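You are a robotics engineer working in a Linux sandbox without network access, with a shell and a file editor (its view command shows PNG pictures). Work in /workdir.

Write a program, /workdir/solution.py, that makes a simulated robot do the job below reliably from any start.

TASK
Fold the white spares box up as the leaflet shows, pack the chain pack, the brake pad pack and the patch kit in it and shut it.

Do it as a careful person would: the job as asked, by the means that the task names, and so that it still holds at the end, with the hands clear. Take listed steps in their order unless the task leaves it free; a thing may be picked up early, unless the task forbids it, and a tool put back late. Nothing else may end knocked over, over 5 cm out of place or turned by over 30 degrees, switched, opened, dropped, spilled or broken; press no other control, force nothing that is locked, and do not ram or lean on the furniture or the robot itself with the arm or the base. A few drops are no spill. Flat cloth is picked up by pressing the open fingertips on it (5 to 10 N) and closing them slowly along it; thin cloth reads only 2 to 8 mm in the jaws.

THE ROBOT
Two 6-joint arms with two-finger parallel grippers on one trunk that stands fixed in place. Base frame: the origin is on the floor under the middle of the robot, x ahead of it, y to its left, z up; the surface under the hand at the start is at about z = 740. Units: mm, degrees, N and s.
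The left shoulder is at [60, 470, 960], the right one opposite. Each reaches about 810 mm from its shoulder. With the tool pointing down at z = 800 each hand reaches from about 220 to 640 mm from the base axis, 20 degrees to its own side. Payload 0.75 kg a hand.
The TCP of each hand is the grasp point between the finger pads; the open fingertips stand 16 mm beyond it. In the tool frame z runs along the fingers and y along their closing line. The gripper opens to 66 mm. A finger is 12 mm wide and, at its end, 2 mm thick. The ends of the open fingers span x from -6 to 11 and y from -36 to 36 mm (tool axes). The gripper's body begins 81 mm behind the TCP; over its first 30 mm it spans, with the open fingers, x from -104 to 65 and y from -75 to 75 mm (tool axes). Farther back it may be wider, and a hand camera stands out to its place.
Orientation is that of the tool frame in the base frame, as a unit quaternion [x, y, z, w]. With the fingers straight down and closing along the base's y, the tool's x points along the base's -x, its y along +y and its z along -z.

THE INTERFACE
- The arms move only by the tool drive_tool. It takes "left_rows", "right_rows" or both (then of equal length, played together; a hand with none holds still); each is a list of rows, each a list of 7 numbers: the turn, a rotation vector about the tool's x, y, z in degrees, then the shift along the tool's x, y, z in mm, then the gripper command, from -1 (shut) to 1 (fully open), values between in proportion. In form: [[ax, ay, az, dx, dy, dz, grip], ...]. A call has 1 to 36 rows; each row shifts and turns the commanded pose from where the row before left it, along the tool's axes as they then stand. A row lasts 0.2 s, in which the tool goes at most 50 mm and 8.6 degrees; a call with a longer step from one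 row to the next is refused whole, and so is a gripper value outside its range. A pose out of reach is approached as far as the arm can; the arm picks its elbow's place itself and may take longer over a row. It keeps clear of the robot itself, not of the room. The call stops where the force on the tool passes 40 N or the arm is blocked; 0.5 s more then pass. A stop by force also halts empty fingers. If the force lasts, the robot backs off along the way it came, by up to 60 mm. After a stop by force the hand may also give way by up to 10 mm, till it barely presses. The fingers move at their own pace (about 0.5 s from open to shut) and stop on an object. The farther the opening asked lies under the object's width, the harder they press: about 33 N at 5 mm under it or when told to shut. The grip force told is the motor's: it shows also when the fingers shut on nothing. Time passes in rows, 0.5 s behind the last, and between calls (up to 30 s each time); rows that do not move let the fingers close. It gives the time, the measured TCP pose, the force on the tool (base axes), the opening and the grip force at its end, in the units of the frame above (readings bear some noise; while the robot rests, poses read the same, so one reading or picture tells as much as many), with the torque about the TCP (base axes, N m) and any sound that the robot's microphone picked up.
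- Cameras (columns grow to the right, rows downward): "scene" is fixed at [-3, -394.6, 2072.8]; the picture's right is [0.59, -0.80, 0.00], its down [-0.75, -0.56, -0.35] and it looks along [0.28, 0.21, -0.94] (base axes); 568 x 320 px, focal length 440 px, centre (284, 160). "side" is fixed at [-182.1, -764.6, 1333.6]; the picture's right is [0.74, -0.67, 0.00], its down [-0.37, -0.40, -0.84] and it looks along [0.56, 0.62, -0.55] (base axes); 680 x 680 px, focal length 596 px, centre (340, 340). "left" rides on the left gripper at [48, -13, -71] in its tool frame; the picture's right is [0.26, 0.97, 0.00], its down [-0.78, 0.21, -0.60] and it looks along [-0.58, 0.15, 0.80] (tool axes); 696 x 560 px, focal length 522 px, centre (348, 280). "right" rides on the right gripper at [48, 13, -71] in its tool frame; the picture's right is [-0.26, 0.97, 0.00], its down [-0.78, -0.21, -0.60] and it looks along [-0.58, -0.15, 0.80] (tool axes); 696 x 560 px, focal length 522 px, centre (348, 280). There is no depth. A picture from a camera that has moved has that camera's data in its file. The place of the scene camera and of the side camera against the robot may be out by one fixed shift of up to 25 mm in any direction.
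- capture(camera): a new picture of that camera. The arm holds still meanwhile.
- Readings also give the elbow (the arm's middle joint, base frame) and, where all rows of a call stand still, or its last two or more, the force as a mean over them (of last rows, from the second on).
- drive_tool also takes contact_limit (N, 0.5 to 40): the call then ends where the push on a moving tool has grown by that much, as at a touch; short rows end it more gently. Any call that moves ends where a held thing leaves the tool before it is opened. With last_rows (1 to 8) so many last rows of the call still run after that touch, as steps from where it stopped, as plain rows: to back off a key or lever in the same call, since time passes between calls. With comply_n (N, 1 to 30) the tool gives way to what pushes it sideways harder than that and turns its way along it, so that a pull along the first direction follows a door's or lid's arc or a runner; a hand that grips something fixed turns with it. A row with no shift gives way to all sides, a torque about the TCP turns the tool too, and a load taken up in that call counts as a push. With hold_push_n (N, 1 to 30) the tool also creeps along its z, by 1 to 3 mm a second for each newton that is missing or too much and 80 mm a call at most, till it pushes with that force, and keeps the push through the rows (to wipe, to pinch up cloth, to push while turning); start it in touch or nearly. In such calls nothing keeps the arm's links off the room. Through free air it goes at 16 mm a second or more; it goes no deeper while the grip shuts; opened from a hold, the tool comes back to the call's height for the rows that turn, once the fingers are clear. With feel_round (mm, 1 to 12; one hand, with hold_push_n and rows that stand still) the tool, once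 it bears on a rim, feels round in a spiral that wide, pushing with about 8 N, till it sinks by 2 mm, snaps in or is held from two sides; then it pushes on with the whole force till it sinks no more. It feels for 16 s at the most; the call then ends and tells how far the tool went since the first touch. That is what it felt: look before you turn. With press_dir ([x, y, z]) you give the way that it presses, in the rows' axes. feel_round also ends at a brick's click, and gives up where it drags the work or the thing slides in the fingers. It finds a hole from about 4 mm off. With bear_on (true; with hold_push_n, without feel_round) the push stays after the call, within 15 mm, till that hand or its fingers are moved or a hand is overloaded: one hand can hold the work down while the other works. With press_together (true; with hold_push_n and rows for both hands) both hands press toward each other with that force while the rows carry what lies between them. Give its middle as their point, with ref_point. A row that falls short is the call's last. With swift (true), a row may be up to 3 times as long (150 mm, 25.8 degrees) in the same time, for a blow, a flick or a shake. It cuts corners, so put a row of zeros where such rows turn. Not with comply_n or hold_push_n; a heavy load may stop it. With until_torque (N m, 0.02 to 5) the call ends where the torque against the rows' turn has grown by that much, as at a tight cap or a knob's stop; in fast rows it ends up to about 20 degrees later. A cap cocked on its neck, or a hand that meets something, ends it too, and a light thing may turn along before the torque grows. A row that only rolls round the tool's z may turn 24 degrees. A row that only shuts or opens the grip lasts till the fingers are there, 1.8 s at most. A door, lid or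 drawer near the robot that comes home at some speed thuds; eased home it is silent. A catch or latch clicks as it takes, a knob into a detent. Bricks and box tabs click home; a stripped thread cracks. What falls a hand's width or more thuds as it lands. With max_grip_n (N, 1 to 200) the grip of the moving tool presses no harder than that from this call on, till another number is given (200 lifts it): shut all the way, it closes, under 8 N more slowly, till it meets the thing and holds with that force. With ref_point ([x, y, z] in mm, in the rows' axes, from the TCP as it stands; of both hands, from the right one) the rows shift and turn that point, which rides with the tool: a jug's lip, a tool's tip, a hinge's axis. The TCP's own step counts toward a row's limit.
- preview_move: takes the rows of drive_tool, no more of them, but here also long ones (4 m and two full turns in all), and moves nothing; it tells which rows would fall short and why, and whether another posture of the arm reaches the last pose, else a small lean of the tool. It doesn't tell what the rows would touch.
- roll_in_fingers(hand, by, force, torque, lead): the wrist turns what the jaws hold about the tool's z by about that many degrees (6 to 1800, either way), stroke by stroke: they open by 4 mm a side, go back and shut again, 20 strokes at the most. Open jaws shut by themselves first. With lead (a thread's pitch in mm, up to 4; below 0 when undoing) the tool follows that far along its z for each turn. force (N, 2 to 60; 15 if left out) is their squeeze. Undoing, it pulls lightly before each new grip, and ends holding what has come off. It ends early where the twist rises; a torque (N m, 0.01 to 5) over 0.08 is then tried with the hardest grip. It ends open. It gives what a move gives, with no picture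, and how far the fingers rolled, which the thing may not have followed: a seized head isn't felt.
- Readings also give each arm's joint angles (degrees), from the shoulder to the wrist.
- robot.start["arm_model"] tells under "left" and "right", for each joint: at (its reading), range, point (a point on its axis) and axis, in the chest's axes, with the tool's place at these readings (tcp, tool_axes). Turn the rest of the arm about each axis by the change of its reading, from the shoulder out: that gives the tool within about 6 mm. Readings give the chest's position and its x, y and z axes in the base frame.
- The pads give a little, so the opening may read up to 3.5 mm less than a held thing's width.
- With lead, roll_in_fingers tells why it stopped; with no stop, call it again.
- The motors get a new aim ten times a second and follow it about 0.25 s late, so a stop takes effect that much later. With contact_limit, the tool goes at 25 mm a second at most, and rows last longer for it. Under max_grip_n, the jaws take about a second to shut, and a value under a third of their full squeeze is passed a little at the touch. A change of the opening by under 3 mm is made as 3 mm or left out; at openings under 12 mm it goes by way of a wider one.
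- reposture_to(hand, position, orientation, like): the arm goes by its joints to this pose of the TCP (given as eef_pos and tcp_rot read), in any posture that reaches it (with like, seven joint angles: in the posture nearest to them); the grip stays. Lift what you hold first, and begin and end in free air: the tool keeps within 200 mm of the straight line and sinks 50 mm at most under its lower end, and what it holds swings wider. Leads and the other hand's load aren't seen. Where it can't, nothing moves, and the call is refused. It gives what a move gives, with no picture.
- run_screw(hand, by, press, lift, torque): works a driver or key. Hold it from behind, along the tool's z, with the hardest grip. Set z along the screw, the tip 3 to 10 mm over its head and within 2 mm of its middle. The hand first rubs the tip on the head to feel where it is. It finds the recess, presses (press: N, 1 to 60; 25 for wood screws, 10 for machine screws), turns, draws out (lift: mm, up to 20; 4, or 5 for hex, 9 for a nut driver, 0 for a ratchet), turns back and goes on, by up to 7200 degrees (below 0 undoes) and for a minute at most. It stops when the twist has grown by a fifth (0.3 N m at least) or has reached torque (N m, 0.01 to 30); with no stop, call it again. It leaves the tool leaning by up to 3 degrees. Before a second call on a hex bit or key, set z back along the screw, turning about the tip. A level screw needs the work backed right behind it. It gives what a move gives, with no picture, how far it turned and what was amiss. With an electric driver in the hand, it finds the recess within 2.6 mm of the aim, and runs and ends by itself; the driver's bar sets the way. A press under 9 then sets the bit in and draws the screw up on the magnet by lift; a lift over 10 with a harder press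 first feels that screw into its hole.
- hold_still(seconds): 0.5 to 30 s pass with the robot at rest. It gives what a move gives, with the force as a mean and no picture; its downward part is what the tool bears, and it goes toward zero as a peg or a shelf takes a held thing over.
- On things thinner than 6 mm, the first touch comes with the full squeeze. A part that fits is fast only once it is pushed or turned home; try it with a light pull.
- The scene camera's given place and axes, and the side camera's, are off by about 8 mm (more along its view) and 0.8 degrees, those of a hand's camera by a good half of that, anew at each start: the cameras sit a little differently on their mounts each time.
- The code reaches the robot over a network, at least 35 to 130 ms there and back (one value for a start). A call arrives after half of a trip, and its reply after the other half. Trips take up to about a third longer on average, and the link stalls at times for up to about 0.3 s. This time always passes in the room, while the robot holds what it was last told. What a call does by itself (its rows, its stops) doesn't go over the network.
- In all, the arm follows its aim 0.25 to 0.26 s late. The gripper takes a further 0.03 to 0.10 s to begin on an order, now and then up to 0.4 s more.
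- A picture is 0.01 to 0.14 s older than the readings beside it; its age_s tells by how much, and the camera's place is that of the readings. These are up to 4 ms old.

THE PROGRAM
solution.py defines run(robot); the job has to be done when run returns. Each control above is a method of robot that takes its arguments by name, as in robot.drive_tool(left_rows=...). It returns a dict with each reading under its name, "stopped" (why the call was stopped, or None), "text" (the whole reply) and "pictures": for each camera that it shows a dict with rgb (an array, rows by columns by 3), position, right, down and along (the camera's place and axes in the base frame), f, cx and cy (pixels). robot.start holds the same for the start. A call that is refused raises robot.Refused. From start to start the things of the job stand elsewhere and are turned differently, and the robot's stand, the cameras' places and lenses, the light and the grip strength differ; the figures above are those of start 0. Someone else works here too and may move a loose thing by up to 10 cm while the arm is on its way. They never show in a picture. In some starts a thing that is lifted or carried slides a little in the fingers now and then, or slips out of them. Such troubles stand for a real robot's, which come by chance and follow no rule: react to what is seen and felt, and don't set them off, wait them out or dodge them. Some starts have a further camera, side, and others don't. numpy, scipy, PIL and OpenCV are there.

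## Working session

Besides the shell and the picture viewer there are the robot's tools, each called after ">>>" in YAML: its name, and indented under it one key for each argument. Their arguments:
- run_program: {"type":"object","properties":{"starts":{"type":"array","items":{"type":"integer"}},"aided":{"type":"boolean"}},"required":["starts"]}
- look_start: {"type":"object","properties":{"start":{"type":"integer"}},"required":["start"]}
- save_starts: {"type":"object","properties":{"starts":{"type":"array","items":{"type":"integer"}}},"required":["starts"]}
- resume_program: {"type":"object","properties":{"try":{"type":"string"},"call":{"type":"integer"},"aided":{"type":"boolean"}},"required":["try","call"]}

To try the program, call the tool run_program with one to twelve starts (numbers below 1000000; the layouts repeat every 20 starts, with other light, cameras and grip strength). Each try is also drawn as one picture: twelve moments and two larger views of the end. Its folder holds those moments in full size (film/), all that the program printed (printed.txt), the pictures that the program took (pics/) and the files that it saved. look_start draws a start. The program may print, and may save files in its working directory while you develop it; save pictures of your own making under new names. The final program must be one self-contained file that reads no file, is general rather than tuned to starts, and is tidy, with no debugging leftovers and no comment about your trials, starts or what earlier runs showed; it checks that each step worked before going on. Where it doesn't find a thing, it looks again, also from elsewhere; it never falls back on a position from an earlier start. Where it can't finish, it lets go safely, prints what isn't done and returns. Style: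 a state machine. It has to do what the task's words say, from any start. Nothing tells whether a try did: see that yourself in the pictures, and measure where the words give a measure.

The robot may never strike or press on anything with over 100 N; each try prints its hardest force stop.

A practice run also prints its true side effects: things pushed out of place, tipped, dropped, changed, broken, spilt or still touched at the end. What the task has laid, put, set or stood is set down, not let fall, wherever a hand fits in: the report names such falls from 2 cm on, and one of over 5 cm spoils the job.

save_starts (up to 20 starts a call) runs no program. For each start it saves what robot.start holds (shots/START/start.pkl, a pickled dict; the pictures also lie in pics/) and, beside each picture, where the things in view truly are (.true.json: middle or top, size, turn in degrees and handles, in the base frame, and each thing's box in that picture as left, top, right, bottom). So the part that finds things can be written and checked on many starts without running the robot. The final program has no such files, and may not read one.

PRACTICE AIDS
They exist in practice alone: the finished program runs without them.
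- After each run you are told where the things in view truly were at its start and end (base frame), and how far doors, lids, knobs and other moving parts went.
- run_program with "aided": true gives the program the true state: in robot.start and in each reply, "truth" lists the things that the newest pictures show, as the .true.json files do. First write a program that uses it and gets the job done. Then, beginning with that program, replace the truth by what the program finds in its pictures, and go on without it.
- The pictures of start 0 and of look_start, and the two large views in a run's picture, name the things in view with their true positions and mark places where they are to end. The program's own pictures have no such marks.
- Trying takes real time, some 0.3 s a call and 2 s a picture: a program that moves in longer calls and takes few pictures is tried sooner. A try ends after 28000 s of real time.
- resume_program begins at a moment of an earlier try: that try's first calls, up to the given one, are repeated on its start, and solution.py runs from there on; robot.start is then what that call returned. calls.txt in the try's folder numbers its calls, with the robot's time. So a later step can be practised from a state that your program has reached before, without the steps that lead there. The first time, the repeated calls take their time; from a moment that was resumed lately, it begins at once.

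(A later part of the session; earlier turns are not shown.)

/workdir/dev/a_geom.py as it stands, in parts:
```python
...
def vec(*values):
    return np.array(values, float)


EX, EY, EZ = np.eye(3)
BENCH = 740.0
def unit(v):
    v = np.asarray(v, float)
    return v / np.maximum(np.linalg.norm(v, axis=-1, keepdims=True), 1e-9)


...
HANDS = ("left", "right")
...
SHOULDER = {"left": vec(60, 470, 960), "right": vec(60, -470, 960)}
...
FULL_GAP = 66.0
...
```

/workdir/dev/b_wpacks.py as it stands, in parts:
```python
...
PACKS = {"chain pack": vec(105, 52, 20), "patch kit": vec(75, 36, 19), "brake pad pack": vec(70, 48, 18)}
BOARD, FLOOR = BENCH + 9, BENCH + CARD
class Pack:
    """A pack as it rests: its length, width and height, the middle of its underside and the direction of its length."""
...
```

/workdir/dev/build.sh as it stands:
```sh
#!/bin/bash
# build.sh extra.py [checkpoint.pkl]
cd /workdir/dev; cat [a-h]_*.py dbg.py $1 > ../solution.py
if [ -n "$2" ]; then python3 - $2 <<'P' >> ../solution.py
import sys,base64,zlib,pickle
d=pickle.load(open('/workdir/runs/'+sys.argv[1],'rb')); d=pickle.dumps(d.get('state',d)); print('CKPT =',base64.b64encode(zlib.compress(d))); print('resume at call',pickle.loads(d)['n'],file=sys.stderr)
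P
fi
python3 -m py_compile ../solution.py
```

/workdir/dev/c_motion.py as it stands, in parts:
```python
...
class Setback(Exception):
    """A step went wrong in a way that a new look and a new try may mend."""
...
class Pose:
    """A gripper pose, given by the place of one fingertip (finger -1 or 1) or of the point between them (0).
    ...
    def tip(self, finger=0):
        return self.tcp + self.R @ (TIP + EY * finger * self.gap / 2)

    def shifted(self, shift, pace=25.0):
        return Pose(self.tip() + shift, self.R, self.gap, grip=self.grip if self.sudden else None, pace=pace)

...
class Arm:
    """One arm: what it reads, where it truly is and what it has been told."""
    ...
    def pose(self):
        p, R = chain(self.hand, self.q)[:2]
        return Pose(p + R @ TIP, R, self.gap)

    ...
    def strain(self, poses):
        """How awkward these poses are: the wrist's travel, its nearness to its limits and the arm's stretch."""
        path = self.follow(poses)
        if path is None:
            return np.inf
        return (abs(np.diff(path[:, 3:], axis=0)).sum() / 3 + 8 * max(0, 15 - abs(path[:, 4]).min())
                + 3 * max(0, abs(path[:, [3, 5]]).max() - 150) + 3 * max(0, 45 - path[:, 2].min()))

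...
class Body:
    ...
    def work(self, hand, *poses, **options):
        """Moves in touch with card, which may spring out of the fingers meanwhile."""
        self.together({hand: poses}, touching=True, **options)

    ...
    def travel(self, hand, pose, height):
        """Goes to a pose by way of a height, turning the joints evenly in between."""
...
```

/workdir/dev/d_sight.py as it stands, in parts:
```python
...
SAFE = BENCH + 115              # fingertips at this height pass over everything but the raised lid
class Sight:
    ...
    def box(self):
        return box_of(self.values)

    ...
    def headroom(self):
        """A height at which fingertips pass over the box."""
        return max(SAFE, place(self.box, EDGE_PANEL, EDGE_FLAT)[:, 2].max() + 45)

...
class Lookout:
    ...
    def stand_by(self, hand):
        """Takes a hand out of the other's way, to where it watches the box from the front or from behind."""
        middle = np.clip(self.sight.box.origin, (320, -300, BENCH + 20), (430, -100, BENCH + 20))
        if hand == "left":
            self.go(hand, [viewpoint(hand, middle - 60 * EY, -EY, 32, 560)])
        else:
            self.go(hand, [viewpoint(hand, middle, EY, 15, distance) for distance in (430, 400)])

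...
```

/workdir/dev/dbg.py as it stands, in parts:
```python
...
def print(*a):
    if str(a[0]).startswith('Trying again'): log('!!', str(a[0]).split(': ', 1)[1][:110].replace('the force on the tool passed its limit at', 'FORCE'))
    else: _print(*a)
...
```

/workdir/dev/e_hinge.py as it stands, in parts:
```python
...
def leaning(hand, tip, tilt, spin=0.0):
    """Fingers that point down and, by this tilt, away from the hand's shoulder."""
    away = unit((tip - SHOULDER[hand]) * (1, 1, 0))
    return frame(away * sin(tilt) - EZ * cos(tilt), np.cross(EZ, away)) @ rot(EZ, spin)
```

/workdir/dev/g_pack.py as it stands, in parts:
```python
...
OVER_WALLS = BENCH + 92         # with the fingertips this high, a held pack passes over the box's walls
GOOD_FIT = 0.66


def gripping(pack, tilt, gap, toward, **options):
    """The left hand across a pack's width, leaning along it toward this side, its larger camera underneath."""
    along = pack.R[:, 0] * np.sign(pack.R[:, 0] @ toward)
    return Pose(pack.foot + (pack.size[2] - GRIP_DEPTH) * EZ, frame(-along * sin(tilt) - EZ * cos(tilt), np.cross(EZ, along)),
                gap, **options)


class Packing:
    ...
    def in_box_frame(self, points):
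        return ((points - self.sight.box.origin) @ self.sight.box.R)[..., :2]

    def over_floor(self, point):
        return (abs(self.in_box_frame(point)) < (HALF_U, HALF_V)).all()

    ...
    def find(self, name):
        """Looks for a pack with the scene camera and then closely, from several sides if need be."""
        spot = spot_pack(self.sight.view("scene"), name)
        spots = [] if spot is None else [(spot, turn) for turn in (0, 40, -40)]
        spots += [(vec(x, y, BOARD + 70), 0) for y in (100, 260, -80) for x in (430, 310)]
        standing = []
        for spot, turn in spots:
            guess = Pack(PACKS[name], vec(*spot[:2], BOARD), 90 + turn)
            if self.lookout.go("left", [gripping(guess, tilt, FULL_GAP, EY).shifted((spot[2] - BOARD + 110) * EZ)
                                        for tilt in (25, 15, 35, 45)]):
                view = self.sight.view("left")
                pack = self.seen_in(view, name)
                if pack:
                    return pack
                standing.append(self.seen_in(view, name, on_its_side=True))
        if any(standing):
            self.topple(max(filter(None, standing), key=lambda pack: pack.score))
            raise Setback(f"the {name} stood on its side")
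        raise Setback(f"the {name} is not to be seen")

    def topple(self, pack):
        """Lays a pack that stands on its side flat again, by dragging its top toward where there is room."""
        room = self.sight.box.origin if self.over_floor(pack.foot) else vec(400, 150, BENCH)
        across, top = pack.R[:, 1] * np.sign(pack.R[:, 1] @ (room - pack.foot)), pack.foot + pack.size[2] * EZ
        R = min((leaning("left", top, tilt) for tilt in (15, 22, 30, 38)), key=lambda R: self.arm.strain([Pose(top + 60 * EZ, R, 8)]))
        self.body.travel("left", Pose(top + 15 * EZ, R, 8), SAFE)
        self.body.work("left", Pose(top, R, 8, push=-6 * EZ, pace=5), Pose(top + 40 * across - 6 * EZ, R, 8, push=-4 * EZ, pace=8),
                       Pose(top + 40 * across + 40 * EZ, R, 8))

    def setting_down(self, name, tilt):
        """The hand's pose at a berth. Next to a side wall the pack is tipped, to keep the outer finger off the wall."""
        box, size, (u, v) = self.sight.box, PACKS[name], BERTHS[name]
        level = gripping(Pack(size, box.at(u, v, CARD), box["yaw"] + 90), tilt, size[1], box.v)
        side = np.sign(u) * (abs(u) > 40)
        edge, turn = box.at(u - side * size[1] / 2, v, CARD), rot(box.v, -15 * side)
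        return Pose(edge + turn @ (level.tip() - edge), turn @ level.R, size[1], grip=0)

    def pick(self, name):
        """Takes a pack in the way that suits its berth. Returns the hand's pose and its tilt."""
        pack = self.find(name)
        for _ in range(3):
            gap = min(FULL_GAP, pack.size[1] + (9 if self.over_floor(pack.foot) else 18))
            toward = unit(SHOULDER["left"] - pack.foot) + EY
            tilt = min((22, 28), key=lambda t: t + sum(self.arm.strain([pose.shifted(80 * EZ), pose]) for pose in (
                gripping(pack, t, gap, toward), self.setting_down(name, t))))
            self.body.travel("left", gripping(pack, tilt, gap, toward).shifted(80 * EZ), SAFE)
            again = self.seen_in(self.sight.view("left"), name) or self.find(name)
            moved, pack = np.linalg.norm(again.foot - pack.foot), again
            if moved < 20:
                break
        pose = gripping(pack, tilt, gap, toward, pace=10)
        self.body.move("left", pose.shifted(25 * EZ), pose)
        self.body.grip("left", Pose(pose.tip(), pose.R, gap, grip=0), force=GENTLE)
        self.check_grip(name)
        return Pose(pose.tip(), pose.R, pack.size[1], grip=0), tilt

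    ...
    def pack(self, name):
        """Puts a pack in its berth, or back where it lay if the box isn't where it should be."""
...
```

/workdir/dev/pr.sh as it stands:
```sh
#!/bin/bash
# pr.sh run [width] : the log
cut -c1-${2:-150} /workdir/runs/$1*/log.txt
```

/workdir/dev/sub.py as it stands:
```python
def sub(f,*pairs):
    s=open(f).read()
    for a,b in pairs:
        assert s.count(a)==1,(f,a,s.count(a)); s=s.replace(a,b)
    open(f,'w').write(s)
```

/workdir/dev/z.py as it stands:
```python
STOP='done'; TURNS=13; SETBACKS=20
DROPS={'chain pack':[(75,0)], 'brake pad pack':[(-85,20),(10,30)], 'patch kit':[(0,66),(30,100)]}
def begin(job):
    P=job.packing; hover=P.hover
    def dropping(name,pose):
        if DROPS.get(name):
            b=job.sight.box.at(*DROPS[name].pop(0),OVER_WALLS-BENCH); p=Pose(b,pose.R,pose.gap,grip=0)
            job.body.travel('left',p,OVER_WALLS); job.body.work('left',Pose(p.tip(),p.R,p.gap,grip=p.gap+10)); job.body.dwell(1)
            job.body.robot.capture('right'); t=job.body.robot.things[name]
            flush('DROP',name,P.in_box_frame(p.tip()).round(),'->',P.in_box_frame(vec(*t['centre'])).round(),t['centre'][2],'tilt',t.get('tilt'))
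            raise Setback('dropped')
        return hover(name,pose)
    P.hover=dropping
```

```bash
cd /workdir/dev; cat e_hinge.py; sed -n 1,235p f_folds.py
```

```text
# ---------------------------------------------------------------- working a crease

LENGTH = {"far side": 53.5, "near side": 53.5, "far wing": 45.2, "near wing": 45.2, "flap": 46.0, "inner": 55.4,
          "front": 61.0}
GRASP_AT = {"far side": (0, 30, -30), "near side": (0, 30, -30), "far wing": (17,), "near wing": (-17,),
            "flap": (0, 30, -30), "inner": (0,), "front": (0,)}
SET_SHARE = 0.6                 # of the angle at which a crease is held for some seconds, this much stays
LEVEL = -2.8                    # the lean at which one open fingertip stands on card and the other on the bench


def sprung_back(name, peak):
    return max(0.0, 0.577 * (peak - 14.8 * len(creases_of(name))))


class Hinge:
    """The plane across a crease: `out` along the unfolded panel, `up` from its parent, `along` the crease."""

    def __init__(self, box, name, along=0.0, flip=1, slant=0.0):
        first = creases_of(name)[0]
        point, self.axis = box.crease(first)
        self.up = box.placed[PANELS[first][0]][0][:, 2]
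        self.out = np.cross(self.up, self.axis)
        self.origin = point + self.axis * along + self.out * (RIM / 2 if name == "inner" else 0)
        self.outer, self.inner, self.slant = flip, -flip, slant

    def at(self, out, up):
        return self.origin + self.out * out + self.up * up

    def polar(self, radius, angle):
        return self.at(radius * cos(angle), radius * sin(angle))

    def axes(self, lean):
        """Fingers that close across the crease, the hand leaning toward the parent by this angle."""
        across = self.out * cos(lean) + self.up * sin(lean)
        return rot(across, self.slant) @ frame(self.out * sin(lean) - self.up * cos(lean), self.outer * across)

    def lean_of(self, pose):
        return np.degrees(np.arctan2(pose.R[:, 2] @ self.out, -pose.R[:, 2] @ self.up))

    def thumb(self, inset, lean, gap, height=0.0, press=0.0, pull=0.0, **options):
        """The inner fingertip on the parent panel, this far from the crease."""
        return Pose(self.at(-inset, CARD / 2 + height), self.axes(lean), gap, self.inner,
                    -self.up * press - self.out * pull, **options)


def astride(hinge, height, lean, gap, **options):
    """The outer fingertip on an upright wall's outside, this high over its crease."""
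    return Pose(hinge.at(CARD / 2, height), hinge.axes(lean), gap, hinge.outer, **options)


def gap_on_edge(length, inset, angle, lean):
    """The opening at which the outer finger keeps the hold that it took on the edge of a panel at this angle."""
    depth = length * sin(angle)
    across = depth + inset * sin(lean)
    return inset * cos(lean) + np.sqrt(max(0.0, length ** 2 - across ** 2)) - 0.1 * depth


def fold_over_path(length, angle, goal):
    """The thumb's inset, and the leans and openings that take the outer fingertip round the crease toward the goal."""
    inset = min(length + 5, FULL_GAP - 5.5 - length * (cos(angle) - 0.1 * sin(angle)))
    first, last = FULL_GAP - inset, np.clip(0.55 * inset, 17, 26)
    path, peak = [], angle
    for turn in np.linspace(0, goal, 17)[1:]:
        radius = first + (last - first) * min(1, turn / 90)
        tip = vec(inset + radius * cos(turn) + CARD / 2 * sin(turn), radius * sin(turn) - CARD / 2 * (1 + cos(turn)))
        lean, gap = np.degrees(np.arctan2(tip[1], tip[0])), min(FULL_GAP, np.linalg.norm(tip))
        edge = vec(inset + length * cos(turn), length * sin(turn))
        if lean > 48 or gap < 14 or edge @ (cos(lean) - 0.1 * sin(lean), sin(lean) + 0.1 * cos(lean)) < 2:
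            break
        path.append((lean, gap))
        peak = turn
    return inset, path, peak


def swung(box, angle):
    """The box with its lid swung up by this angle: the back wall takes most of it until it stands upright."""
    lid = max(angle - 90, angle / 5.5)
    return box.but({"back": angle - lid, "lid": lid})


def pinch(box, panel, spot, toward, flip, gap=0.0, sink=0.0, **options):
    """A finger on each face of a panel, their tips at a spot of the flat blank and pointing `toward` in its plane."""
    R = box.placed[panel][0]
    return Pose(box.at(*spot, CARD / 2, panel) - sink * EZ, frame(R @ vec(*toward, 0), flip * R[:, 2]), gap, **options)


def in_the_way(box, pose):
    """How many points of the box's edges lie within the gripper's body."""
    points = (place(box, EDGE_PANEL, EDGE_FLAT) - pose.tcp) @ pose.R
    return ((points > (-110, -80, -230)) & (points < (70, 80, -55))).all(1).sum()


def backed_off(pose, distance, pace=25.0):
    return pose.shifted(-distance * pose.R[:, 2], pace)


def leaning(hand, tip, tilt, spin=0.0):
    """Fingers that point down and, by this tilt, away from the hand's shoulder."""
    away = unit((tip - SHOULDER[hand]) * (1, 1, 0))
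    return frame(away * sin(tilt) - EZ * cos(tilt), np.cross(EZ, away)) @ rot(EZ, spin)


# ---------------------------------------------------------------- folding

LOCKING_WAYS = [(abs(slant + 24), -28, 1, slant) for slant in (-20, -24, -28, -32)]


class Folds:
    """The ways of folding a crease and of moving the blank."""

    def __init__(self, lookout):
        self.lookout, self.body, self.sight, self.arms = lookout, lookout.body, lookout.sight, lookout.arms
        self.clicks_due, self.strokes = np.inf, Counter()

    def approach(self, hand, plan, ways, height=100):
        """Picks the easiest way for plan(box, *way), looks from above its first pose, and returns that way."""
        costs = []
        for toll, *way in ways:
            poses = plan(self.sight.box, *way)
            costs.append(toll + self.arms[hand].strain([poses[0].shifted(height * EZ)] + poses))
        if min(costs) == np.inf:
            raise OutOfReach("the place is out of reach")
        way = ways[int(np.argmin(costs))][1:]
        self.cost = f'[{min(costs):.0f} ' + ' '.join(map(str, way)) + ']' #dev
        first = plan(self.sight.box, *way)[0]
        self.body.travel(hand, Pose(first.tip() + height * EZ, first.R, FULL_GAP), self.sight.headroom() if hand == "right" else SAFE)
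        if self.sight.look(hand, least=10) is False:
            raise Setback("the box is not where it was")
        return way

    def over_crease(self, name, plan):
        ways = [(abs(along) / 3 + 4 * abs(slant), along, flip, slant)
                for along in GRASP_AT[name] for flip in (1, -1) for slant in (0, 10, -10)]
        way = self.approach("right", lambda box, *way: plan(Hinge(box, name, *way), bend(box, name)), ways)
        return Hinge(self.sight.box, name, *way), bend(self.sight.box, name)

    def expect(self, name, angle, doubt=10):
        """Takes this as the likely bend of a crease."""
        self.sight.expect(name, angle - bend(self.sight.box, name) + self.sight.box[name], doubt)
        if name == "inner":
            self.sight.loosen("rim", 3)

    def thumb_stroke(self, name):
        """One fingertip pins the parent panel, the other nips the free edge, and the hand rolls about the first.

        On a flat panel that points away from the arm the hand pulls inward as well, which firms the hold on the edge.
        The pull is varied from one stroke to the next.
        """
        arm, work, length = self.arms["right"], self.body.work, LENGTH[name]
        top, press = 44, 22
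        hinge, angle = self.over_crease(name, lambda h, _: [h.thumb(8, LEVEL, FULL_GAP), h.thumb(8, top, 40)])
        margin, aside = (-1.5, 12 + angle / 5) if name == "front" else (4.5, angle / 5)
        inset = min(FULL_GAP - margin - gap_on_edge(length, 0, angle, 0), 11 + angle / 3)
        gap, away = gap_on_edge(length, inset, angle, LEVEL), unit((hinge.origin - SHOULDER["right"]) * (1, 1, 0))
        pulls = (9, 9, 5, 12, 0) if hinge.out @ away > 0.4 else (0, 0, 4)
        pull = pulls[self.strokes[name] % len(pulls)] * (angle < 18 and name != "front")
        self.strokes[name] += 1
        wide = min(FULL_GAP, gap + 5 + angle / 8)
        self.sight.stirred(8, 2)
        self.sight.loosen(name, 12)
        self.body.move("right", hinge.thumb(inset - aside, LEVEL, wide, (70 if name == "front" else 22) + length * sin(angle)),
                       hinge.thumb(inset - aside, LEVEL, wide, 10, pace=12), hinge.thumb(inset, LEVEL, wide, 6, pace=6))
        work("right", hinge.thumb(inset, LEVEL, wide, pace=4), hinge.thumb(inset, LEVEL, wide, press=press))
        press += np.clip(27 - arm.force[2], -8, 10)
        self.body.grip("right", *(hinge.thumb(inset, LEVEL, gap, press=press, pull=pull / 2, grip=grip)
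                                  for grip in (wide, gap - 14)), force=12)
        slid = gap - arm.gap
        log(f's{slid:.0f}F{arm.force[2]:.0f}') #dev
        leans = np.r_[np.linspace(LEVEL, 14, 7)[1:], np.linspace(14, top, 6)[1:]]
        gaps = [gap_on_edge(length, inset, angle, lean) - slid for lean in leans]
        try:
            work("right", *(hinge.thumb(inset, lean, g, press=press - lean / 6, pull=pull * np.interp(lean, (0, 8, 26), (0.7, 1.1, 1.4)),
                                        grip=max(0, g - 9)) for lean, g in zip(leans, gaps)))
            where(self, hinge, name) #dev
        finally:
            top = max(0, hinge.lean_of(arm.aim))
            peak = top + np.degrees(np.arcsin(min(1, (inset - slid) * sin(top) / length + sin(angle))))
            held = arm.squeeze > 5 or angle > 20
            self.expect(name, max(angle, sprung_back(name, peak)) if held else angle + 4)
            inset += pull
            self.body.leave("right", hinge.thumb(inset, top, arm.gap, press=5, grip=arm.gap),
                            *(hinge.thumb(inset, top * (1 - 0.23 * t), arm.gap + (FULL_GAP - arm.gap) * t, press=4)
                              for t in (0.25, 0.5, 0.75, 1, 1)), hinge.thumb(inset, 0.66 * top, FULL_GAP, 15),
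                            hinge.thumb(inset, 5, FULL_GAP, 60), hinge.thumb(inset, 5, FULL_GAP, 150), max_grip_n=200)

    def fold_over(self, name, goal):
        """One fingertip pins the parent panel while the other goes round the crease, behind the raised panel."""
        def plan(hinge, angle):
            inset, path, _ = fold_over_path(LENGTH[name], angle, goal)
            return [hinge.thumb(inset, lean, gap, press=16) for lean, gap in [(0, FULL_GAP)] + path]
        hinge, angle = self.over_crease(name, plan)
        inset, path, peak = fold_over_path(LENGTH[name], angle, goal)
        poses = plan(hinge, angle)
        self.sight.stirred(8, 2.5)
        self.expect(name, max(angle, SET_SHARE * (peak - 10)), 14)
        self.body.move("right", hinge.thumb(inset - 8, 0, FULL_GAP, 60), hinge.thumb(inset - 8, 0, FULL_GAP, 15, pace=15),
                       hinge.thumb(inset, 0, FULL_GAP, 7, pace=6))
        try:
            self.body.work("right", hinge.thumb(inset, 0, FULL_GAP, pace=4), *poses, poses[-1], max_grip_n=200)
            self.body.dwell(9)
            log(f'a{inset:.0f} pk{peak:.0f}'); where(self, hinge, name) #dev
        finally:
            hand = self.arms["right"].aim
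            self.body.leave("right", *(hinge.thumb(inset, lean, gap, press=8) for lean, gap in path[-2:5:-2] if gap > hand.gap - 3),
                            hinge.thumb(inset, min(15, hinge.lean_of(hand)), FULL_GAP, press=4),
                            hinge.thumb(inset, 5, FULL_GAP, 60), hinge.thumb(inset, 5, FULL_GAP, 150))

    def pinch_and_lean(self, name, force):
        """Takes a side wall by its faces, swings it over as far as the hand can lean and presses it further down."""
        radius, steepest, goal = 36, 142, 152

        def held(hinge, angle, gap=0.0, sink=0.0, **options):
            return Pose(hinge.polar(radius, angle) - sink * EZ, hinge.axes(min(angle, steepest) - 90), gap, **options)

        def plan(hinge, angle):
            lean = np.clip(angle - 62, -30, 0)
            tip = hinge.at(LENGTH[name] * cos(angle) + 9 + (LENGTH[name] * sin(angle) - 27) * np.tan(np.radians(lean)), 27)
            return [Pose(tip, hinge.axes(lean), 50, hinge.outer), held(hinge, lean + 90, pace=5),
                    held(hinge, lean + 90, sink=2, grip=0)] + [
                held(hinge, a, sink=4 * min(1, (a - lean - 90) / 40), grip=0, pace=14) for a in np.linspace(lean + 95, steepest, 6)]
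        hinge, angle = self.over_crease(name, plan)
        poses = plan(hinge, angle)
        self.sight.stirred(10, 3)
        self.sight.loosen(name, 10)
        self.body.move("right", backed_off(poses[0], 55), backed_off(poses[0], 0, 12))
        self.body.grip("right", *poses[1:3])
        if not 0.8 < self.arms["right"].gap < 6:
            raise Setback(f"the {name} is not between the fingers")
        self.body.work("right", *poses[3:])
        self.body.work("right", held(hinge, goal, grip=0, push=-force * EZ), max_grip_n=6)
        self.body.dwell(14)
        where(self, hinge, name) #dev
        self.sight.expect(name, 88, 5)
        for ear in (name.replace("side", "front ear"), name.replace("side", "back ear")):
            self.sight.expect(ear, self.sight.box[ear] - 13, 10)
        self.body.work("right", *(held(hinge, a, grip=0, pace=14) for a in np.linspace(steepest, 95, 4)),
                       held(hinge, 95, grip=24), max_grip_n=200)
        self.withdraw("right", held(hinge, 95, 24))

    def shove(self, panel, target):
        """Drags the middle of a flat panel to a place by pressing on it."""
        def plan(box, tilt, spin):
            start = middle_of(box, panel)
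            R, shift = leaning("right", start, tilt, spin), np.r_[target[:2] - start[:2], 0]
            return [Pose(start, R, 0), Pose(start, R, 0, push=-12 * EZ),
                    Pose(start + shift, R, 0, push=6 * unit(shift) - 12 * EZ, pace=12), Pose(start + shift, R, 0, push=-3 * EZ)]
        poses = plan(self.sight.box, *self.approach("right", plan, [(tilt + abs(spin) / 10, tilt, spin) for tilt in (0, 15, 28)
                                                                     for spin in (0, 90, -90)]))
        self.body.move("right", poses[0].shifted(10 * EZ))
        shift = poses[-1].tip() - poses[0].tip()
        for name, step in zip("xy", shift):
            self.sight.expect(name, self.sight.box[name] + 0.8 * step, 4 + 0.3 * np.linalg.norm(shift))
        self.sight.stirred(0, 2 + 0.08 * np.linalg.norm(shift))
        self.body.work("right", poses[0].shifted(0, 5), *poses[1:])
        self.lift_off("right")

    def take(self, hand, pose, shut):
        """Slides the open fingers onto a panel and shuts them."""
        self.body.move(hand, backed_off(pose, 45), backed_off(pose, 0, 12))
        self.body.grip(hand, Pose(shut.tip(), shut.R, 14, pace=6), Pose(shut.tip(), shut.R, 14, grip=0))
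        self.arms[hand].aim = shut
        if not 0.8 < self.arms[hand].gap < 7:
            raise Setback("the card is not between the fingers")

    def let_go(self, hand, pose, gap=20):
        self.body.work(hand, pose, Pose(pose.tip(), pose.R, gap, grip=gap))
        self.withdraw(hand, Pose(pose.tip(), pose.R, gap))

    def withdraw(self, hand, pose):
        clear = backed_off(pose, 55)
        self.body.move(hand, clear, Pose(clear.tip() + 60 * EZ, clear.R, FULL_GAP))

    def carry(self, x, y, yaw):
        """Moves the box on the bench by one of its side walls."""
        def plan(box, s, along, flip, slant):
            name = "far side" if s > 0 else "near side"
            def hold(box, **options):
                return pinch(box, name, (s * 126, along), (-s * cos(slant), sin(slant)), flip, **options)
            held = box.but({name: 90 if box[name] > 78 else 80})
            beyond = np.clip(0.12 * (vec(x, y) - box.origin[:2]), -5, 5)
            there = held.but({"x": x + beyond[0], "y": y + beyond[1], "yaw": yaw})
            return [hold(box.but({name: (box[name] + held[name]) / 2}), gap=32), hold(held, grip=0), hold(there, grip=0, pace=12)]
        now, ways = self.sight.box, []
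        for s, along, flip, slant in product((1, -1), (-40, 0, 40), (1, -1), (0, 15, 30)):
            if now["far side" if s > 0 else "near side"] > 55:
                crowding = in_the_way(now, plan(now, s, along, flip, slant)[0])
                ways.append((abs(slant) + abs(along) / 4 + 20 * (along > 0) + 10 * crowding, s, along, flip, slant))
        way = self.approach("right", plan, ways)
        beside, held, there = plan(self.sight.box, *way)
        self.sight.stirred(6, 2)
        self.take("right", beside, held)
        self.sight.loosen("far side" if way[0] > 0 else "near side", 2)
        for name, value, doubt in (("x", x, 8), ("y", y, 8), ("yaw", yaw, 4)):
            self.sight.expect(name, value, doubt)
        self.let_go("right", there, 30)

    def hold_down(self, spot, panel):
        """Leaves the left hand's shut fingertips pressing on a flat panel, its larger camera turned away from the work."""
        def plan(box, tilt, spin):
            tip = box.at(*spot, CARD, panel)
            return [Pose(tip, leaning("left", tip, tilt, spin), 0)]
        ways = [(2 * abs(tilt - 24), tilt, spin) for tilt in (20, 25, 30) for spin in (145, -145)]
        pose, = plan(self.sight.box, *self.approach("left", plan, ways))
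        self.press("left", pose, 12)

    def press(self, hand, pose, force):
        self.body.move(hand, pose.shifted(70 * EZ), pose.shifted(12 * EZ))
        self.sight.stirred(3, 1)
        self.body.work(hand, pose.shifted(0, 5), Pose(pose.tip(), pose.R, pose.gap, push=-force * EZ))
        self.lookout.pressing.add(hand)

    def lift_off(self, hand):
        aim = self.arms[hand].aim
        self.lookout.pressing.discard(hand)
        self.body.move(hand, aim.shifted(8 * EZ, 6), aim.shifted(70 * EZ), Pose(aim.tip() + 130 * EZ, aim.R, FULL_GAP))

    def fold_ear(self, name, goal):
        """Takes an ear by its top edge and turns it well past the right angle, since it springs back."""
        side = PANELS[name][0]
        s, t = (1 if "far" in name else -1), (1 if "front" in name else -1)

        def plan(box, flip):
            def hold(wall, angle, **options):
                return pinch(box.but({side: wall, name: angle}), name, (s * 137, t * (EAR_V + 33)), (-s, 0), flip, **options)
            wall = 89
            return [hold((box[side] + wall) / 2, box[name], gap=30)] + [
                hold(wall, angle, grip=0, pace=20) for angle in np.r_[np.linspace(box[name], goal, 9), 125, 105, 90]]
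        way = self.approach("right", plan, [(0, flip) for flip in (1, -1)])
        beside, *held = plan(self.sight.box, *way)
        self.sight.stirred(6, 2)
        self.sight.loosen(side, 2)
        self.sight.loosen(name, 8)
        self.take("right", beside, held[0])
        self.sight.expect(name, 80, 16)
        self.body.work("right", *held[1:-3])
```

```bash
cd /workdir/dev; sed -n 236,460p f_folds.py
```

```text
        self.body.dwell(9)
        log(f'{self.body.robot.T[name]:.0f}') #dev
        self.body.work("right", *held[-3:-1])
        self.let_go("right", held[-1])

    def pin(self, spot, panel, gap, leans, force=16):
        """Leaves the right hand's fingertips pressing on a flat panel, side by side, the hand leaning toward the lid."""
        def plan(box, lean):
            return [Pose(box.but({"front": 0}).at(*spot, CARD, panel), frame(box.v * sin(lean) - EZ * cos(lean), box.u), gap)]
        pose, = plan(self.sight.box, *self.approach("right", plan, [(20 * k, lean) for k, lean in enumerate(leans)]))
        self.press("right", pose, force)

    def lever_inner_wall(self, goal, along):
        """A finger of the left hand goes under the inner wall and levers it over. Dragging it outward bends the rim."""
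        def plan(box, flip, slant):
            hinge, first = Hinge(box, "inner", along, flip, slant), max(0, bend(box, "inner") - 25)
            R, poses = hinge.axes(-41), []
            for angle in np.linspace(first, goal, 11):
                rim, radius = max(angle - 20 - box["inner"], angle / 3), np.interp(angle, (40, goal), (15, 35))
                tip = box.but({"rim": rim, "inner": angle - rim}).at(along, HALF_V + WALL + RIM + radius, 0, "inner")
                gap = FULL_GAP - (40 * min(1, angle / 65) if along else 0)
                push = 10 * min(1, (angle - first) / 60) * (hinge.up * cos(angle - 37) - hinge.out * sin(angle - 37))
                poses.append(Pose(tip, R, gap, hinge.outer, push - 3 * EZ * (angle == 0), pace=8))
            return [poses[0].shifted(54 * hinge.out + 14 * hinge.up), poses[0].shifted(45 * hinge.out, 6)] + poses
        poses = plan(self.sight.box, *self.approach("left", plan, [(abs(slant), flip, slant) for flip in (1, -1) for slant in (0, -10, -20)]))
        self.sight.stirred(5, 2)
        self.sight.loosen("inner", 15)
        self.body.move("left", poses[0])
        self.body.work("left", *poses[1:], max_grip_n=200)
        self.body.dwell(1 if along else 8)
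        T = self.body.robot.T; log(f"{T['front']:.0f},{T['rim']:.0f},{T['inner']:.0f}") #dev
        inner = max(18, self.sight.box["inner"] + 4)
        self.sight.expect("rim", SET_SHARE * goal - 12 * bool(along) - inner, 8)
        self.sight.expect("inner", inner, 10)
        self.sight.loosen("front", 2.5)
        self.body.work("left", *poses[-2:-9:-1], backed_off(poses[-8], 50))
        self.lift_off("left")

    def roll_front(self):
        """The left hand pushes the front wall up, turns the inner wall down over the ears and squeezes its tabs home.

        The front wall is kept short of upright meanwhile, since it would cam the ears in under the inner wall.
        """
        def plan(box, along, flip, slant):
            hinge = Hinge(box, "front", along, flip)
            poses = [Pose(box.but({"front": angle}).at(-15, HALF_V + 41, 0, "front"), hinge.axes(np.interp(angle, (35, 65), (-46, -53))),
                          FULL_GAP, hinge.outer, pace=12) for angle in np.linspace(box["front"] - 14, 81, 8)]
            for t in np.linspace(0, 1, 10):
                turned = bend(box, "inner") + (155 - bend(box, "inner")) * t + 40 * t * (1 - t)
                rim = box["rim"] + (90 - box["rim"]) * t
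                rolled, u = box.but({"front": 81 + 5 * t, "rim": rim, "inner": turned - rim}), -15 + (along + 15) * t
                behind = rolled.at(u, HALF_V + 38 - 24 * t, 0, "front")
                across = behind - rolled.at(u, HALF_V + WALL + RIM + 40 + 5 * t, 0, "inner")
                hinge.slant, lean = slant * t, np.degrees(np.arctan2(across @ hinge.up, across @ hinge.out))
                poses.append(Pose(behind, hinge.axes(np.clip(lean, -50, -2)), max(14, np.linalg.norm(across)), hinge.outer,
                                  -6 * t * hinge.up, pace=6))
            return [poses[0].shifted(30 * hinge.out + 12 * hinge.up)] + poses + [astride(hinge, 3, 7, 30)]

        self.pin((0, -10), "base", 36, (26, 18))
        self.clicks_due = self.body.clicks + 2
        way = self.approach("left", plan, LOCKING_WAYS)
        poses = plan(self.sight.box, *way)[:-1]
        self.sight.stirred(8, 3)
        self.body.move("left", poses[0])
        for name, angle in (("front", 50), ("rim", 65), ("inner", 40)):
            self.sight.expect(name, angle, 14)
        self.body.work("left", *poses[1:9], max_grip_n=200)
        show(self, 'a'); log((self.arms["left"].pose().tip(1) - poses[8].tip(1)).round()) #dev
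        self.body.work("left", *poses[9:12])
        show(self, 'b') #dev
        further_back = self.arms["right"].aim.shifted(-84 * self.sight.box.v)
        self.lift_off("right")
        self.press("right", Pose(further_back.tip(), further_back.R, 20), 14)
        self.body.work("left", *poses[12:])
        show(self, 'e') #dev
        if self.arms["left"].gap > 37:
            self.body.work("left", *poses[-2:7:-1])
            raise Setback("the inner wall does not turn down")
        checkpoint(JOB[0], 'turned') #dev
        self.lock_tabs(way)

    def press_tabs_again(self):
        """For a front wall that stays rolled although a tab is not home."""
        def plan(box, *way):
            return [astride(Hinge(box, "front", *way), height, -2, 38) for height in (75, 10)]
        self.pin((0, -94), "back", 20, (26, 18), 14)
        way = self.approach("left", plan, LOCKING_WAYS, 40)
        self.body.move("left", plan(self.sight.box, *way)[0])
        self.sight.stirred(5, 2)
        self.lock_tabs(way)

    def lock_tabs(self, way):
        """With one fingertip on the floor behind the inner wall's edge, squeezes and rocks until both tabs click home.

        Leaning out lifts the tabs over the floor, leaning in keeps the inner wall off the ears. Later rounds pull as well.
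        """
        arm, work, pin = self.arms["left"], self.body.work, self.arms["right"].aim
        hinge = Hinge(self.sight.box, "front", *way)
        try:
            for attempt in range(3):
                work("left", astride(hinge, 10, -2, 38, pace=5), astride(hinge, 4, 4, 41, pace=3),
                     *[astride(hinge, 4, 4, 41, push=-12 * EZ)] * 2, astride(hinge, 4, 6, 32, pace=3, push=-10 * EZ),
                     *[astride(hinge, 3, 6, 24, grip=0, pace=3, push=-10 * EZ)] * 2)
                show(self, 1) #dev
                for turn, (lean, press) in enumerate(((-14, 6), (7, 16)) * 7):
                    pull = 12 * hinge.out * (turn % 8 > 4 or attempt > 0)
                    self.body.together({"left": [astride(hinge, 2, lean, arm.gap, grip=0, push=pull - press * EZ, pace=6)],
                                        "right": [Pose(pin.tip(), pin.R, pin.gap, push=-pull - 18 * EZ)]}, touching=True)
                    show(self, lean) #dev
                    if self.tabs_home():
                        break
                self.body.together({"left": [astride(hinge, 4, 0, arm.gap, grip=0, pace=6)], "right": [pin]}, touching=True)
                if self.tabs_home():
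                    break
        finally:
            if self.tabs_home():
                self.sight.assume([(name, 89.6, 0.7) for name in ("front", "far side", "near side", "far front ear", "near front ear")]
                                  + [("rim", 83.5, 1), ("inner", 96, 1)])
            else:
                self.sight.either(("front", "rim", "inner"), (50, 65, 40, 14), (88, 78, 92, 3))
        self.let_go("left", astride(hinge, 6, 0, arm.gap, grip=0), arm.gap + 14)
        self.lift_off("right")

    def tabs_home(self):
        return self.body.clicks >= self.clicks_due

    def lift_lid(self):
        """Takes the flap by its faces and lifts the lid off the bench, far enough for it to stay clear."""
        def plan(box, flip, slant):
            def hold(angle, **options):
                return pinch(swung(box, angle), "flap", (0, FLAP_V - 24), (sin(slant), cos(slant)), flip, **options)
            first = box["back"] + box["lid"]
            return [hold(first, gap=32)] + [hold(angle, grip=0, pace=14) for angle in np.linspace(first, 62, 12)]
        ways = [(2 * abs(slant), flip, slant) for flip in (1, -1) for slant in (0, 15, -15)]
        beside, *held = plan(self.sight.box, *self.approach("right", plan, ways))
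        self.sight.stirred(4, 2)
        self.take("right", beside, held[0])
        self.sight.expect("back", 18, 8)
        self.sight.expect("lid", 1, 3)
        self.sight.loosen("flap", 3)
        self.body.work("right", *held[1:])
        self.body.dwell(10)
        self.body.work("right", *held[-2:4:-1])
        self.let_go("right", held[4], 30)

    def raise_lid(self):
        """A finger goes under the lid and swings it up, until the back wall has stood upright for a while."""
        def plan(box, flip, slant):
            hinge = Hinge(box, "back", 0, flip, slant)
            first = max(0, box["back"] + box["lid"] - 9)
            arc = [swung(box, angle).at(0, FLAP_V + 18, 0, "lid") for angle in np.linspace(first, 106, 14)]
            poses = [Pose(point, hinge.axes(-41), FULL_GAP, hinge.outer, pace=11) for point in arc]
            return [backed_off(poses[0], 55)] + poses
        ways = [(abs(slant), flip, slant) for flip in (1, -1) for slant in (0, 15, -15)]
        poses = plan(self.sight.box, *self.approach("right", plan, ways))
        self.body.move("right", poses[0])
        self.sight.expect("back", 35, 10)
        self.sight.expect("lid", 3, 6)
        self.sight.loosen("flap", 4)
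        for name in ("far back ear", "near back ear"):
            self.sight.expect(name, max(89.5, self.sight.box[name]), 2)
        self.sight.stirred(4, 2)
        self.body.work("right", *poses[1:], max_grip_n=200)
        self.body.dwell(10)
        T = self.body.robot.T; log(f"{T['back']:.0f},{T['lid']:.0f},{T['flap']:.0f}/y{T['y']:.0f}", self.arms['right'].force.round()[1:]) #dev
        self.body.work("right", *poses[-2:-11:-1])
        self.withdraw("right", poses[-10])

    def shut_lid(self):
        """The right fingertips push the lid up from behind and down onto the box, while the left ones guide its flap in.

        A lid whose crease is bent already is pushed at its foot first, so that the back wall leads.
        """
        def on_lid(box, lean, turn, radius=115, **options):
            R = rot(EZ, turn) @ frame(box.v * sin(lean) - EZ * cos(lean), box.u)
            return Pose(box.at(0, -HALF_V - WALL - radius, 0, "lid"), R, 30, **options)

        def swing(box, *way):
            if box["lid"] < 20:
                arc = [on_lid(swung(box, angle), *way, pace=14) for angle in np.linspace(box["back"] + box["lid"] - 9, 156, 14)]
            else:
                arc = [on_lid(box.but({"back": np.interp(t, (0, 0.5), (box["back"] - 9, 91)),
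                                       "lid": box["lid"] + (66 - box["lid"]) * min(1, 1.3 * t)}),
                              *way, np.interp(t, (0.5, 1), (12, 115)), pace=10) for t in np.linspace(0, 1, 13)]
            return [arc[0].shifted(-75 * box.v)] + arc

        def on_flap(box, lean, push=0.0):
            return Pose(box.at(0, FLAP_V - 37, 0, "flap"), frame(-box.v * sin(lean) - EZ * cos(lean), -box.u), 30,
                        push=-push * box.v, pace=5)

        def guide(box, lean):
            arc = [on_flap(box.but({"lid": box["lid"] - t, "flap": box["flap"] + (108 - box["flap"]) * t}), lean, 4 * t)
                   for t in np.linspace(0, 1, 5)]
            return [arc[0].shifted(14 * box.v + 10 * EZ)] + arc
        def show(k): T = self.body.robot.T; log(f"{k}:{T['back']:.0f},{T['lid']:.0f},{T['flap']:.0f}/y{T['y']:.0f}") #dev
        way = self.approach("right", swing, [(2 * abs(lean - 54) + abs(turn), lean, turn) for lean in (54, 48) for turn in (0, -15)])
        poses, creases, flap = swing(self.sight.box, *way), ("back", "lid", "flap"), self.sight.box["flap"]
        sprung_open = [(back, lid, flap, 7) for back, lid in ((48, 20), (52, 46), (68, 56), (86, 72))]
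        self.body.move("right", poses[0])
        self.sight.stirred(3, 1.5)
        try:
            self.body.work("right", *poses[1:], max_grip_n=200)
            self.sight.assume([("back", 89.5, 1.5), ("lid", 66, 2.5)])
            show(1) #dev
            lean, = self.approach("left", guide, [(abs(lean - 32), lean) for lean in (32, 38)], 70)
            box = self.sight.box
            poses = guide(box, lean)
            log(shorten(errors_of(JOB[0], .3))) #dev
            self.body.move("left", poses[0])
            self.body.work("left", *poses[1:])
            show(2) #dev
            entered = on_flap(swung(box, 163).but({"flap": 108}), lean, 4)
            self.body.together({"left": [entered, entered.shifted(3 * box.v - 4 * EZ)],
                                "right": [on_lid(swung(box, 163), *way, pace=4), on_lid(swung(box, 171), *way, push=-4 * EZ, pace=4)]},
                               touching=True)
            show(3) #dev
            self.body.move("left", entered.shifted(25 * box.v + 5 * EZ, 8), entered.shifted(45 * box.v + 70 * EZ))
            self.body.work("right", on_lid(swung(box, 180), *way, pace=5), on_lid(swung(box, 180), *way, push=-3 * EZ))
            self.body.dwell(15)
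            show(4) #dev
            self.lift_off("right")
        finally:
            self.sight.stirred(8, 2)
            self.sight.either(creases, (87.5, 92, 87, 2.5), *sprung_open)
```

```bash
cd /workdir/dev; echo "STOP='done'" > /tmp/z0.py; cat [a-h]_*.py dbg.py > /tmp/sol.py; cat > /tmp/r.py <<'E'
import sys; sys.path.insert(0,'/tmp')
from sol import *
arm=Arm.__new__(Arm); arm.hand='left'
def best(pack,tilts,up=80):
    gap=min(FULL_GAP,pack.size[1]+9); toward=unit(SHOULDER['left']-pack.foot)+EY
    r=[(t,arm.strain([gripping(pack,t,gap,toward).shifted(up*EZ),gripping(pack,t,gap,toward)])) for t in tilts]
    return ' '.join(f'{s:4.0f}' for t,s in r)
for bx,by in ((345,-125),(365,-140),(310,-115),(300,-100)):
    print('box',bx,by)
    for u,v,yaw in ((66,0,90),(66,-20,90),(66,0,60),(66,0,120),(30,-50,0),(40,-40,150),(-60,-30,90),(-40,-50,0)):
        p=Pack(PACKS['chain pack'],vec(bx+u,by+v,FLOOR),yaw)
        _p=__import__('builtins').print
        _p('  ',u,v,yaw,best(p,(15,22,28,35,42)))
E
python3 /tmp/r.py
```

```text
box 345 -125
   66 0 90  inf  inf  inf   22  inf
   66 -20 90  inf  inf  inf  inf  inf
   66 0 60  inf  inf  inf  inf  inf
   66 0 120  inf  inf  inf  inf  inf
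   30 -50 0  inf  inf  inf  inf  inf
   40 -40 150  inf  inf  inf  inf  inf
   -60 -30 90  inf   43    6    6  inf
   -40 -50 0  inf  inf  inf  inf  inf
box 365 -140
   66 0 90  inf  inf  inf  inf  inf
   66 -20 90  inf  inf  inf  inf  inf
   66 0 60  inf  inf  inf  inf  inf
   66 0 120  inf  inf  inf  inf  inf
   30 -50 0  inf  inf  inf  inf  inf
   40 -40 150  inf  inf  inf  inf  inf
   -60 -30 90  inf  inf   37    5    8
   -40 -50 0  inf  inf  inf  inf  inf
box 310 -115
   66 0 90  inf   47    5    6  inf
   66 -20 90  inf  inf   43    5  inf
   66 0 60  inf  inf  inf  inf  inf
   66 0 120  inf  inf  inf  inf  inf
   30 -50 0  inf  inf  inf  inf  inf
   40 -40 150  inf  inf  inf   33    6
   -60 -30 90  inf  inf  inf  inf  inf
   -40 -50 0  inf  inf  inf  inf  inf
box 300 -100
   66 0 90   64    4    5    7  inf
   66 -20 90  inf   44    5    6  inf
   66 0 60  inf  inf  inf   33  inf
   66 0 120  inf  inf  inf  inf  inf
   30 -50 0  inf  inf  inf  inf  inf
   40 -40 150  inf  inf   35    5  inf
   -60 -30 90  inf  inf  inf  inf  inf
   -40 -50 0  inf  inf  inf  inf  inf
```

```bash
cd /workdir/dev; cat > /tmp/e.py <<'E'
from sub import sub
sub('g_pack.py',
('''            self.topple(max(filter(None, standing), key=lambda pack: pack.score))
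''','''            pack = max(filter(None, standing), key=lambda pack: pack.score)
            room = self.sight.box.origin if self.over_floor(pack.foot) else vec(400, 150, BENCH)
            self.drag(pack, 40 * pack.R[:, 1] * np.sign(pack.R[:, 1] @ (room - pack.foot)) - 6 * EZ)
'''),
('''    def topple(self, pack):
        """Lays a pack that stands on its side flat again, by dragging its top toward where there is room."""
        room = self.sight.box.origin if self.over_floor(pack.foot) else vec(400, 150, BENCH)
        across, top = pack.R[:, 1] * np.sign(pack.R[:, 1] @ (room - pack.foot)), pack.foot + pack.size[2] * EZ
        R = min((leaning("left", top, tilt) for tilt in (15, 22, 30, 38)), key=lambda R: self.arm.strain([Pose(top + 60 * EZ, R, 8)]))
        self.body.travel("left", Pose(top + 15 * EZ, R, 8), SAFE)
        self.body.work("left", Pose(top, R, 8, push=-6 * EZ, pace=5), Pose(top + 40 * across - 6 * EZ, R, 8, push=-4 * EZ, pace=8),
                       Pose(top + 40 * across + 40 * EZ, R, 8))
''','''    def drag(self, pack, shift):
        """Pulls a pack along by pressing on its top. One that stands on its side tips over."""
        hand, other = HANDS[::-1] if self.over_floor(pack.foot) else HANDS
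        top = pack.foot + pack.size[2] * EZ
        R = min((leaning(hand, top, tilt) for tilt in (8, 15, 22, 30, 38)),
                key=lambda R: self.lookout.arms[hand].strain([Pose(top + 90 * EZ, R, 8)]))
        self.lookout.stand_by(other)
        self.body.travel(hand, Pose(top + 15 * EZ, R, 8), self.sight.headroom())
        self.body.work(hand, Pose(top, R, 8, push=-6 * EZ, pace=5), Pose(top + shift, R, 8, push=3 * unit(shift) - 5 * EZ, pace=8),
                       Pose(top + shift + 8 * EZ, R, 8, pace=5), Pose(top + shift + 90 * EZ, R, 8))
'''),
('''            tilt = min((22, 28), key=lambda t: t + sum(self.arm.strain([pose.shifted(80 * EZ), pose]) for pose in (
                gripping(pack, t, gap, toward), self.setting_down(name, t))))
''','''            cost, tilt = min((t + sum(self.arm.strain([pose.shifted(80 * EZ), pose]) for pose in (
                gripping(pack, t, gap, toward), self.setting_down(name, t))), t) for t in (22, 28, 34))
            fingers = self.in_box_frame(np.array([gripping(pack, tilt, gap, toward).tip(finger) for finger in (1, -1)]))
            if self.over_floor(pack.foot) and (cost == np.inf or (abs(fingers) > FINGER_ROOM + (pack.foot[2] - FLOOR) / 2).any()):
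                self.drag(pack, 30 * unit((self.sight.box.origin - pack.foot) * (1, 1, 0)))
                raise Setback(f"the {name} lay where the fingers don't get at it")
'''),
('''GOOD_FIT = 0.66
''','''FINGER_ROOM = vec(76, 56)       # this far from the box's middle a finger reaches the floor without touching a wall
GOOD_FIT = 0.66
'''))
E
PYTHONPATH=. python3 /tmp/e.py; ./build.sh z.py 100_start41/ck_packs.pkl; ls ../runs | tail -14
```

```text
099_start19
100_start22
100_start23
100_start24
100_start25
100_start26
100_start32
100_start39
100_start41
101_start41
102_start41
103_start41
104_start41
105_start41resume at call 481
```

>>> resume_program:
  try: "100_start41"
  call: 481
  aided: true

```text
start 41: the program ran to its end; ended at 1585 s after 214 calls; force stops 0; side effects: spare chain was dropped, not set down; chain pack was let fall 6 cm into its place; picture: runs/106_start41/film.png
truly, at the start (base frame, mm): white spares box middle [431.0, -94.0, 741.0], turned 152.0 degrees; chain pack middle [488.0, 261.0, 759.0], turned -96.0 degrees; white spares box inside top [430.0, -96.0, 743.0], turned 152.0 degrees; brake pad pack middle [400.0, 273.0, 758.0], turned -99.0 degrees; patch kit middle [316.0, 284.0, 758.0], turned -103.0 degrees; spares board middle [400.0, 273.0, 744.0], turned -97.0 degrees; white spares box right side middle [322.0, -37.0, 741.0], turned to 0.0 degrees (shut 90.0, open 0.0); white spares box right back ear middle [272.0, -132.0, 741.0], turned to 0.0 degrees (shut 90.0, open 0.0); white spares box right front ear middle [372.0, 58.0, 741.0], turned to -0.0 degrees (shut 90.0, open 0.0); white spares box back wall middle [380.0, -190.0, 741.0], turned to -0.0 degrees (shut 90.0, open 0.0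); white spares box front wall middle [481.0, 2.0, 741.0], turned to -0.0 degrees (shut 90.0, open 0.0); white spares box right lid wing middle [231.0, -231.0, 741.0], turned to 0.0 degrees (shut 90.0, open 0.0); white spares box wall top middle [495.0, 28.0, 741.0], turned to -0.0 degrees (shut 90.0, open 0.0); white spares box inner wall middle [509.0, 54.0, 741.0], turned to -0.0 degrees (shut 90.0, open 0.0); white spares box lid middle [332.0, -281.0, 741.0], turned to -0.0 degrees (shut 90.0, open 0.0); white spares box left side middle [540.0, -152.0, 741.0], turned to 0.0 degrees (shut 90.0, open 0.0)
truly, at the end (base frame, mm): white spares box middle [335.0, -120.0, 741.0], turned 177.0 degrees; chain pack middle [395.0, -124.0, 753.0], turned -89.0 degrees; white spares box inside top [335.0, -121.0, 743.0], turned 177.0 degrees; brake pad pack middle [400.0, 273.0, 758.0], turned -99.0 degrees; patch kit middle [316.0, 284.0, 758.0], turned -103.0 degrees; white spares box lid flap middle [322.0, -355.0, 888.0], turned to 76.5 degrees (shut 90.0, open 0.0); white spares box right lid wing middle [235.0, -288.0, 839.0], turned to 93.5 degrees (shut 90.0, open 0.0); white spares box lid middle [325.0, -303.0, 821.0], turned to -0.9 degrees (shut 90.0, open 0.0); white spares box left lid wing middle [416.0, -299.0, 839.0], turned to 94.3 degrees (shut 90.0, open 0.0); white spares box back wall middle [330.0, -222.0, 758.0], turned to 38.5 degrees (shut 90.0, open 0.0); white spares box right back ear middle [264.0, -193.0, 768.0], turned to 92.2 degrees (shut 90.0, open 0.0); white spares box left back ear middle [399.0, -200.0, 769.0], turned to 93.1 degrees (shut 90.0, open 0.0); spares board middle [400.0, 273.0, 744.0], turned -97.0 degrees; white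 spares box wall top middle [340.0, -41.0, 795.0], turned to 84.7 degrees (shut 90.0, open 0.0); white spares box right side middle [239.0, -114.0, 768.0], turned to 89.3 degrees (shut 90.0, open 0.0); white spares box left side middle [432.0, -125.0, 768.0], turned to 88.9 degrees (shut 90.0, open 0.0)
truly, parts that move: white spares box right side turns from 90 (shut) to 0 (open) degrees: 0 at the start, 0 to 89.3 on the way, 89.3 at the end; white spares box right back ear turns from 90 (shut) to 0 (open) degrees: 0 at the start, 0 to 92.3 on the way, 92.2 at the end; white spares box right front ear turns from 90 (shut) to 0 (open) degrees: -0 at the start, -0 to 89.6 on the way, 89.6 at the end; white spares box back wall turns from 90 (shut) to 0 (open) degrees: -0 at the start, -0 to 41.6 on the way, 38.5 at the end; white spares box front wall turns from 90 (shut) to 0 (open) degrees: -0 at the start, -0 to 89.5 on the way, 89.5 at the end; white spares box right lid wing turns from 90 (shut) to 0 (open) degrees: 0 at the start, 0 to 93.7 on the way, 93.5 at the end; white spares box wall top turns from 90 (shut) to 0 (open) degrees: -0 at the start, -0 to 84.7 on the way, 84.7 at the end; white spares box inner wall turns from 90 (shut) to 0 (open) degrees: -0 at the start, -0 to 94.6 on the way, 94.5 at the end
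Not done: pack the three spares; shut the box.
```

```bash
cd /workdir/dev; ./pr.sh 106_start41 1800 | tail -20
```

```text
DROP chain pack [75.  0.] -> [65. -0.] 753.0 tilt 0 chl1.15 [-3. -0.  0.] 0 chl1.15 [-2. -0.  0.] 1
498  >  | !! dropped
522  > x=333 | chl1.06 [-3.  0.  0.] 0 !! the chain pack lay where the fingers don't get at it
545  > x=311 | chl1.05 [-1.  0.  0.] 0 !! the chain pack lay where the fingers don't get at it
554 carry  > x=338 back=39 
579  > x=318 | chr0.83 [ 0. -1.  0.] 0 chl1.14 [-1. -0.  0.] 1 !! the chain pack lay where the fingers don't get at it
588 carry  > x=335 
613  > x=310 | chr0.85 [ 2. -1.  0.] 0 chl1.15 [-1. -2.  0.] 1 !! the chain pack lay where the fingers don't get at it
622 carry  > x=336 
647  > x=311 | chr0.84 [ 2. -3.  0.] 0 chl1.10 [-1. -0.  0.] 1 !! the chain pack lay where the fingers don't get at it
656 carry  > x=337 
681  > x=313 | chr0.83 [ 4. -2.  0.] 0 chl1.13 [-1. -1.  0.] 1 !! the chain pack lay where the fingers don't get at it
690 carry  > x=335 
x=335 y=-120 yaw=-3 NS=89 NBE=92 NFE=90 back=38 front=90 NW=94 rim=85 inner=94 FS=89 FW=94 FBE=93 flap=76 FFE=90 chr0.84 [ 3. -1.  0.] 0 chr0.84 [ 3. -1.  0.] 0
```

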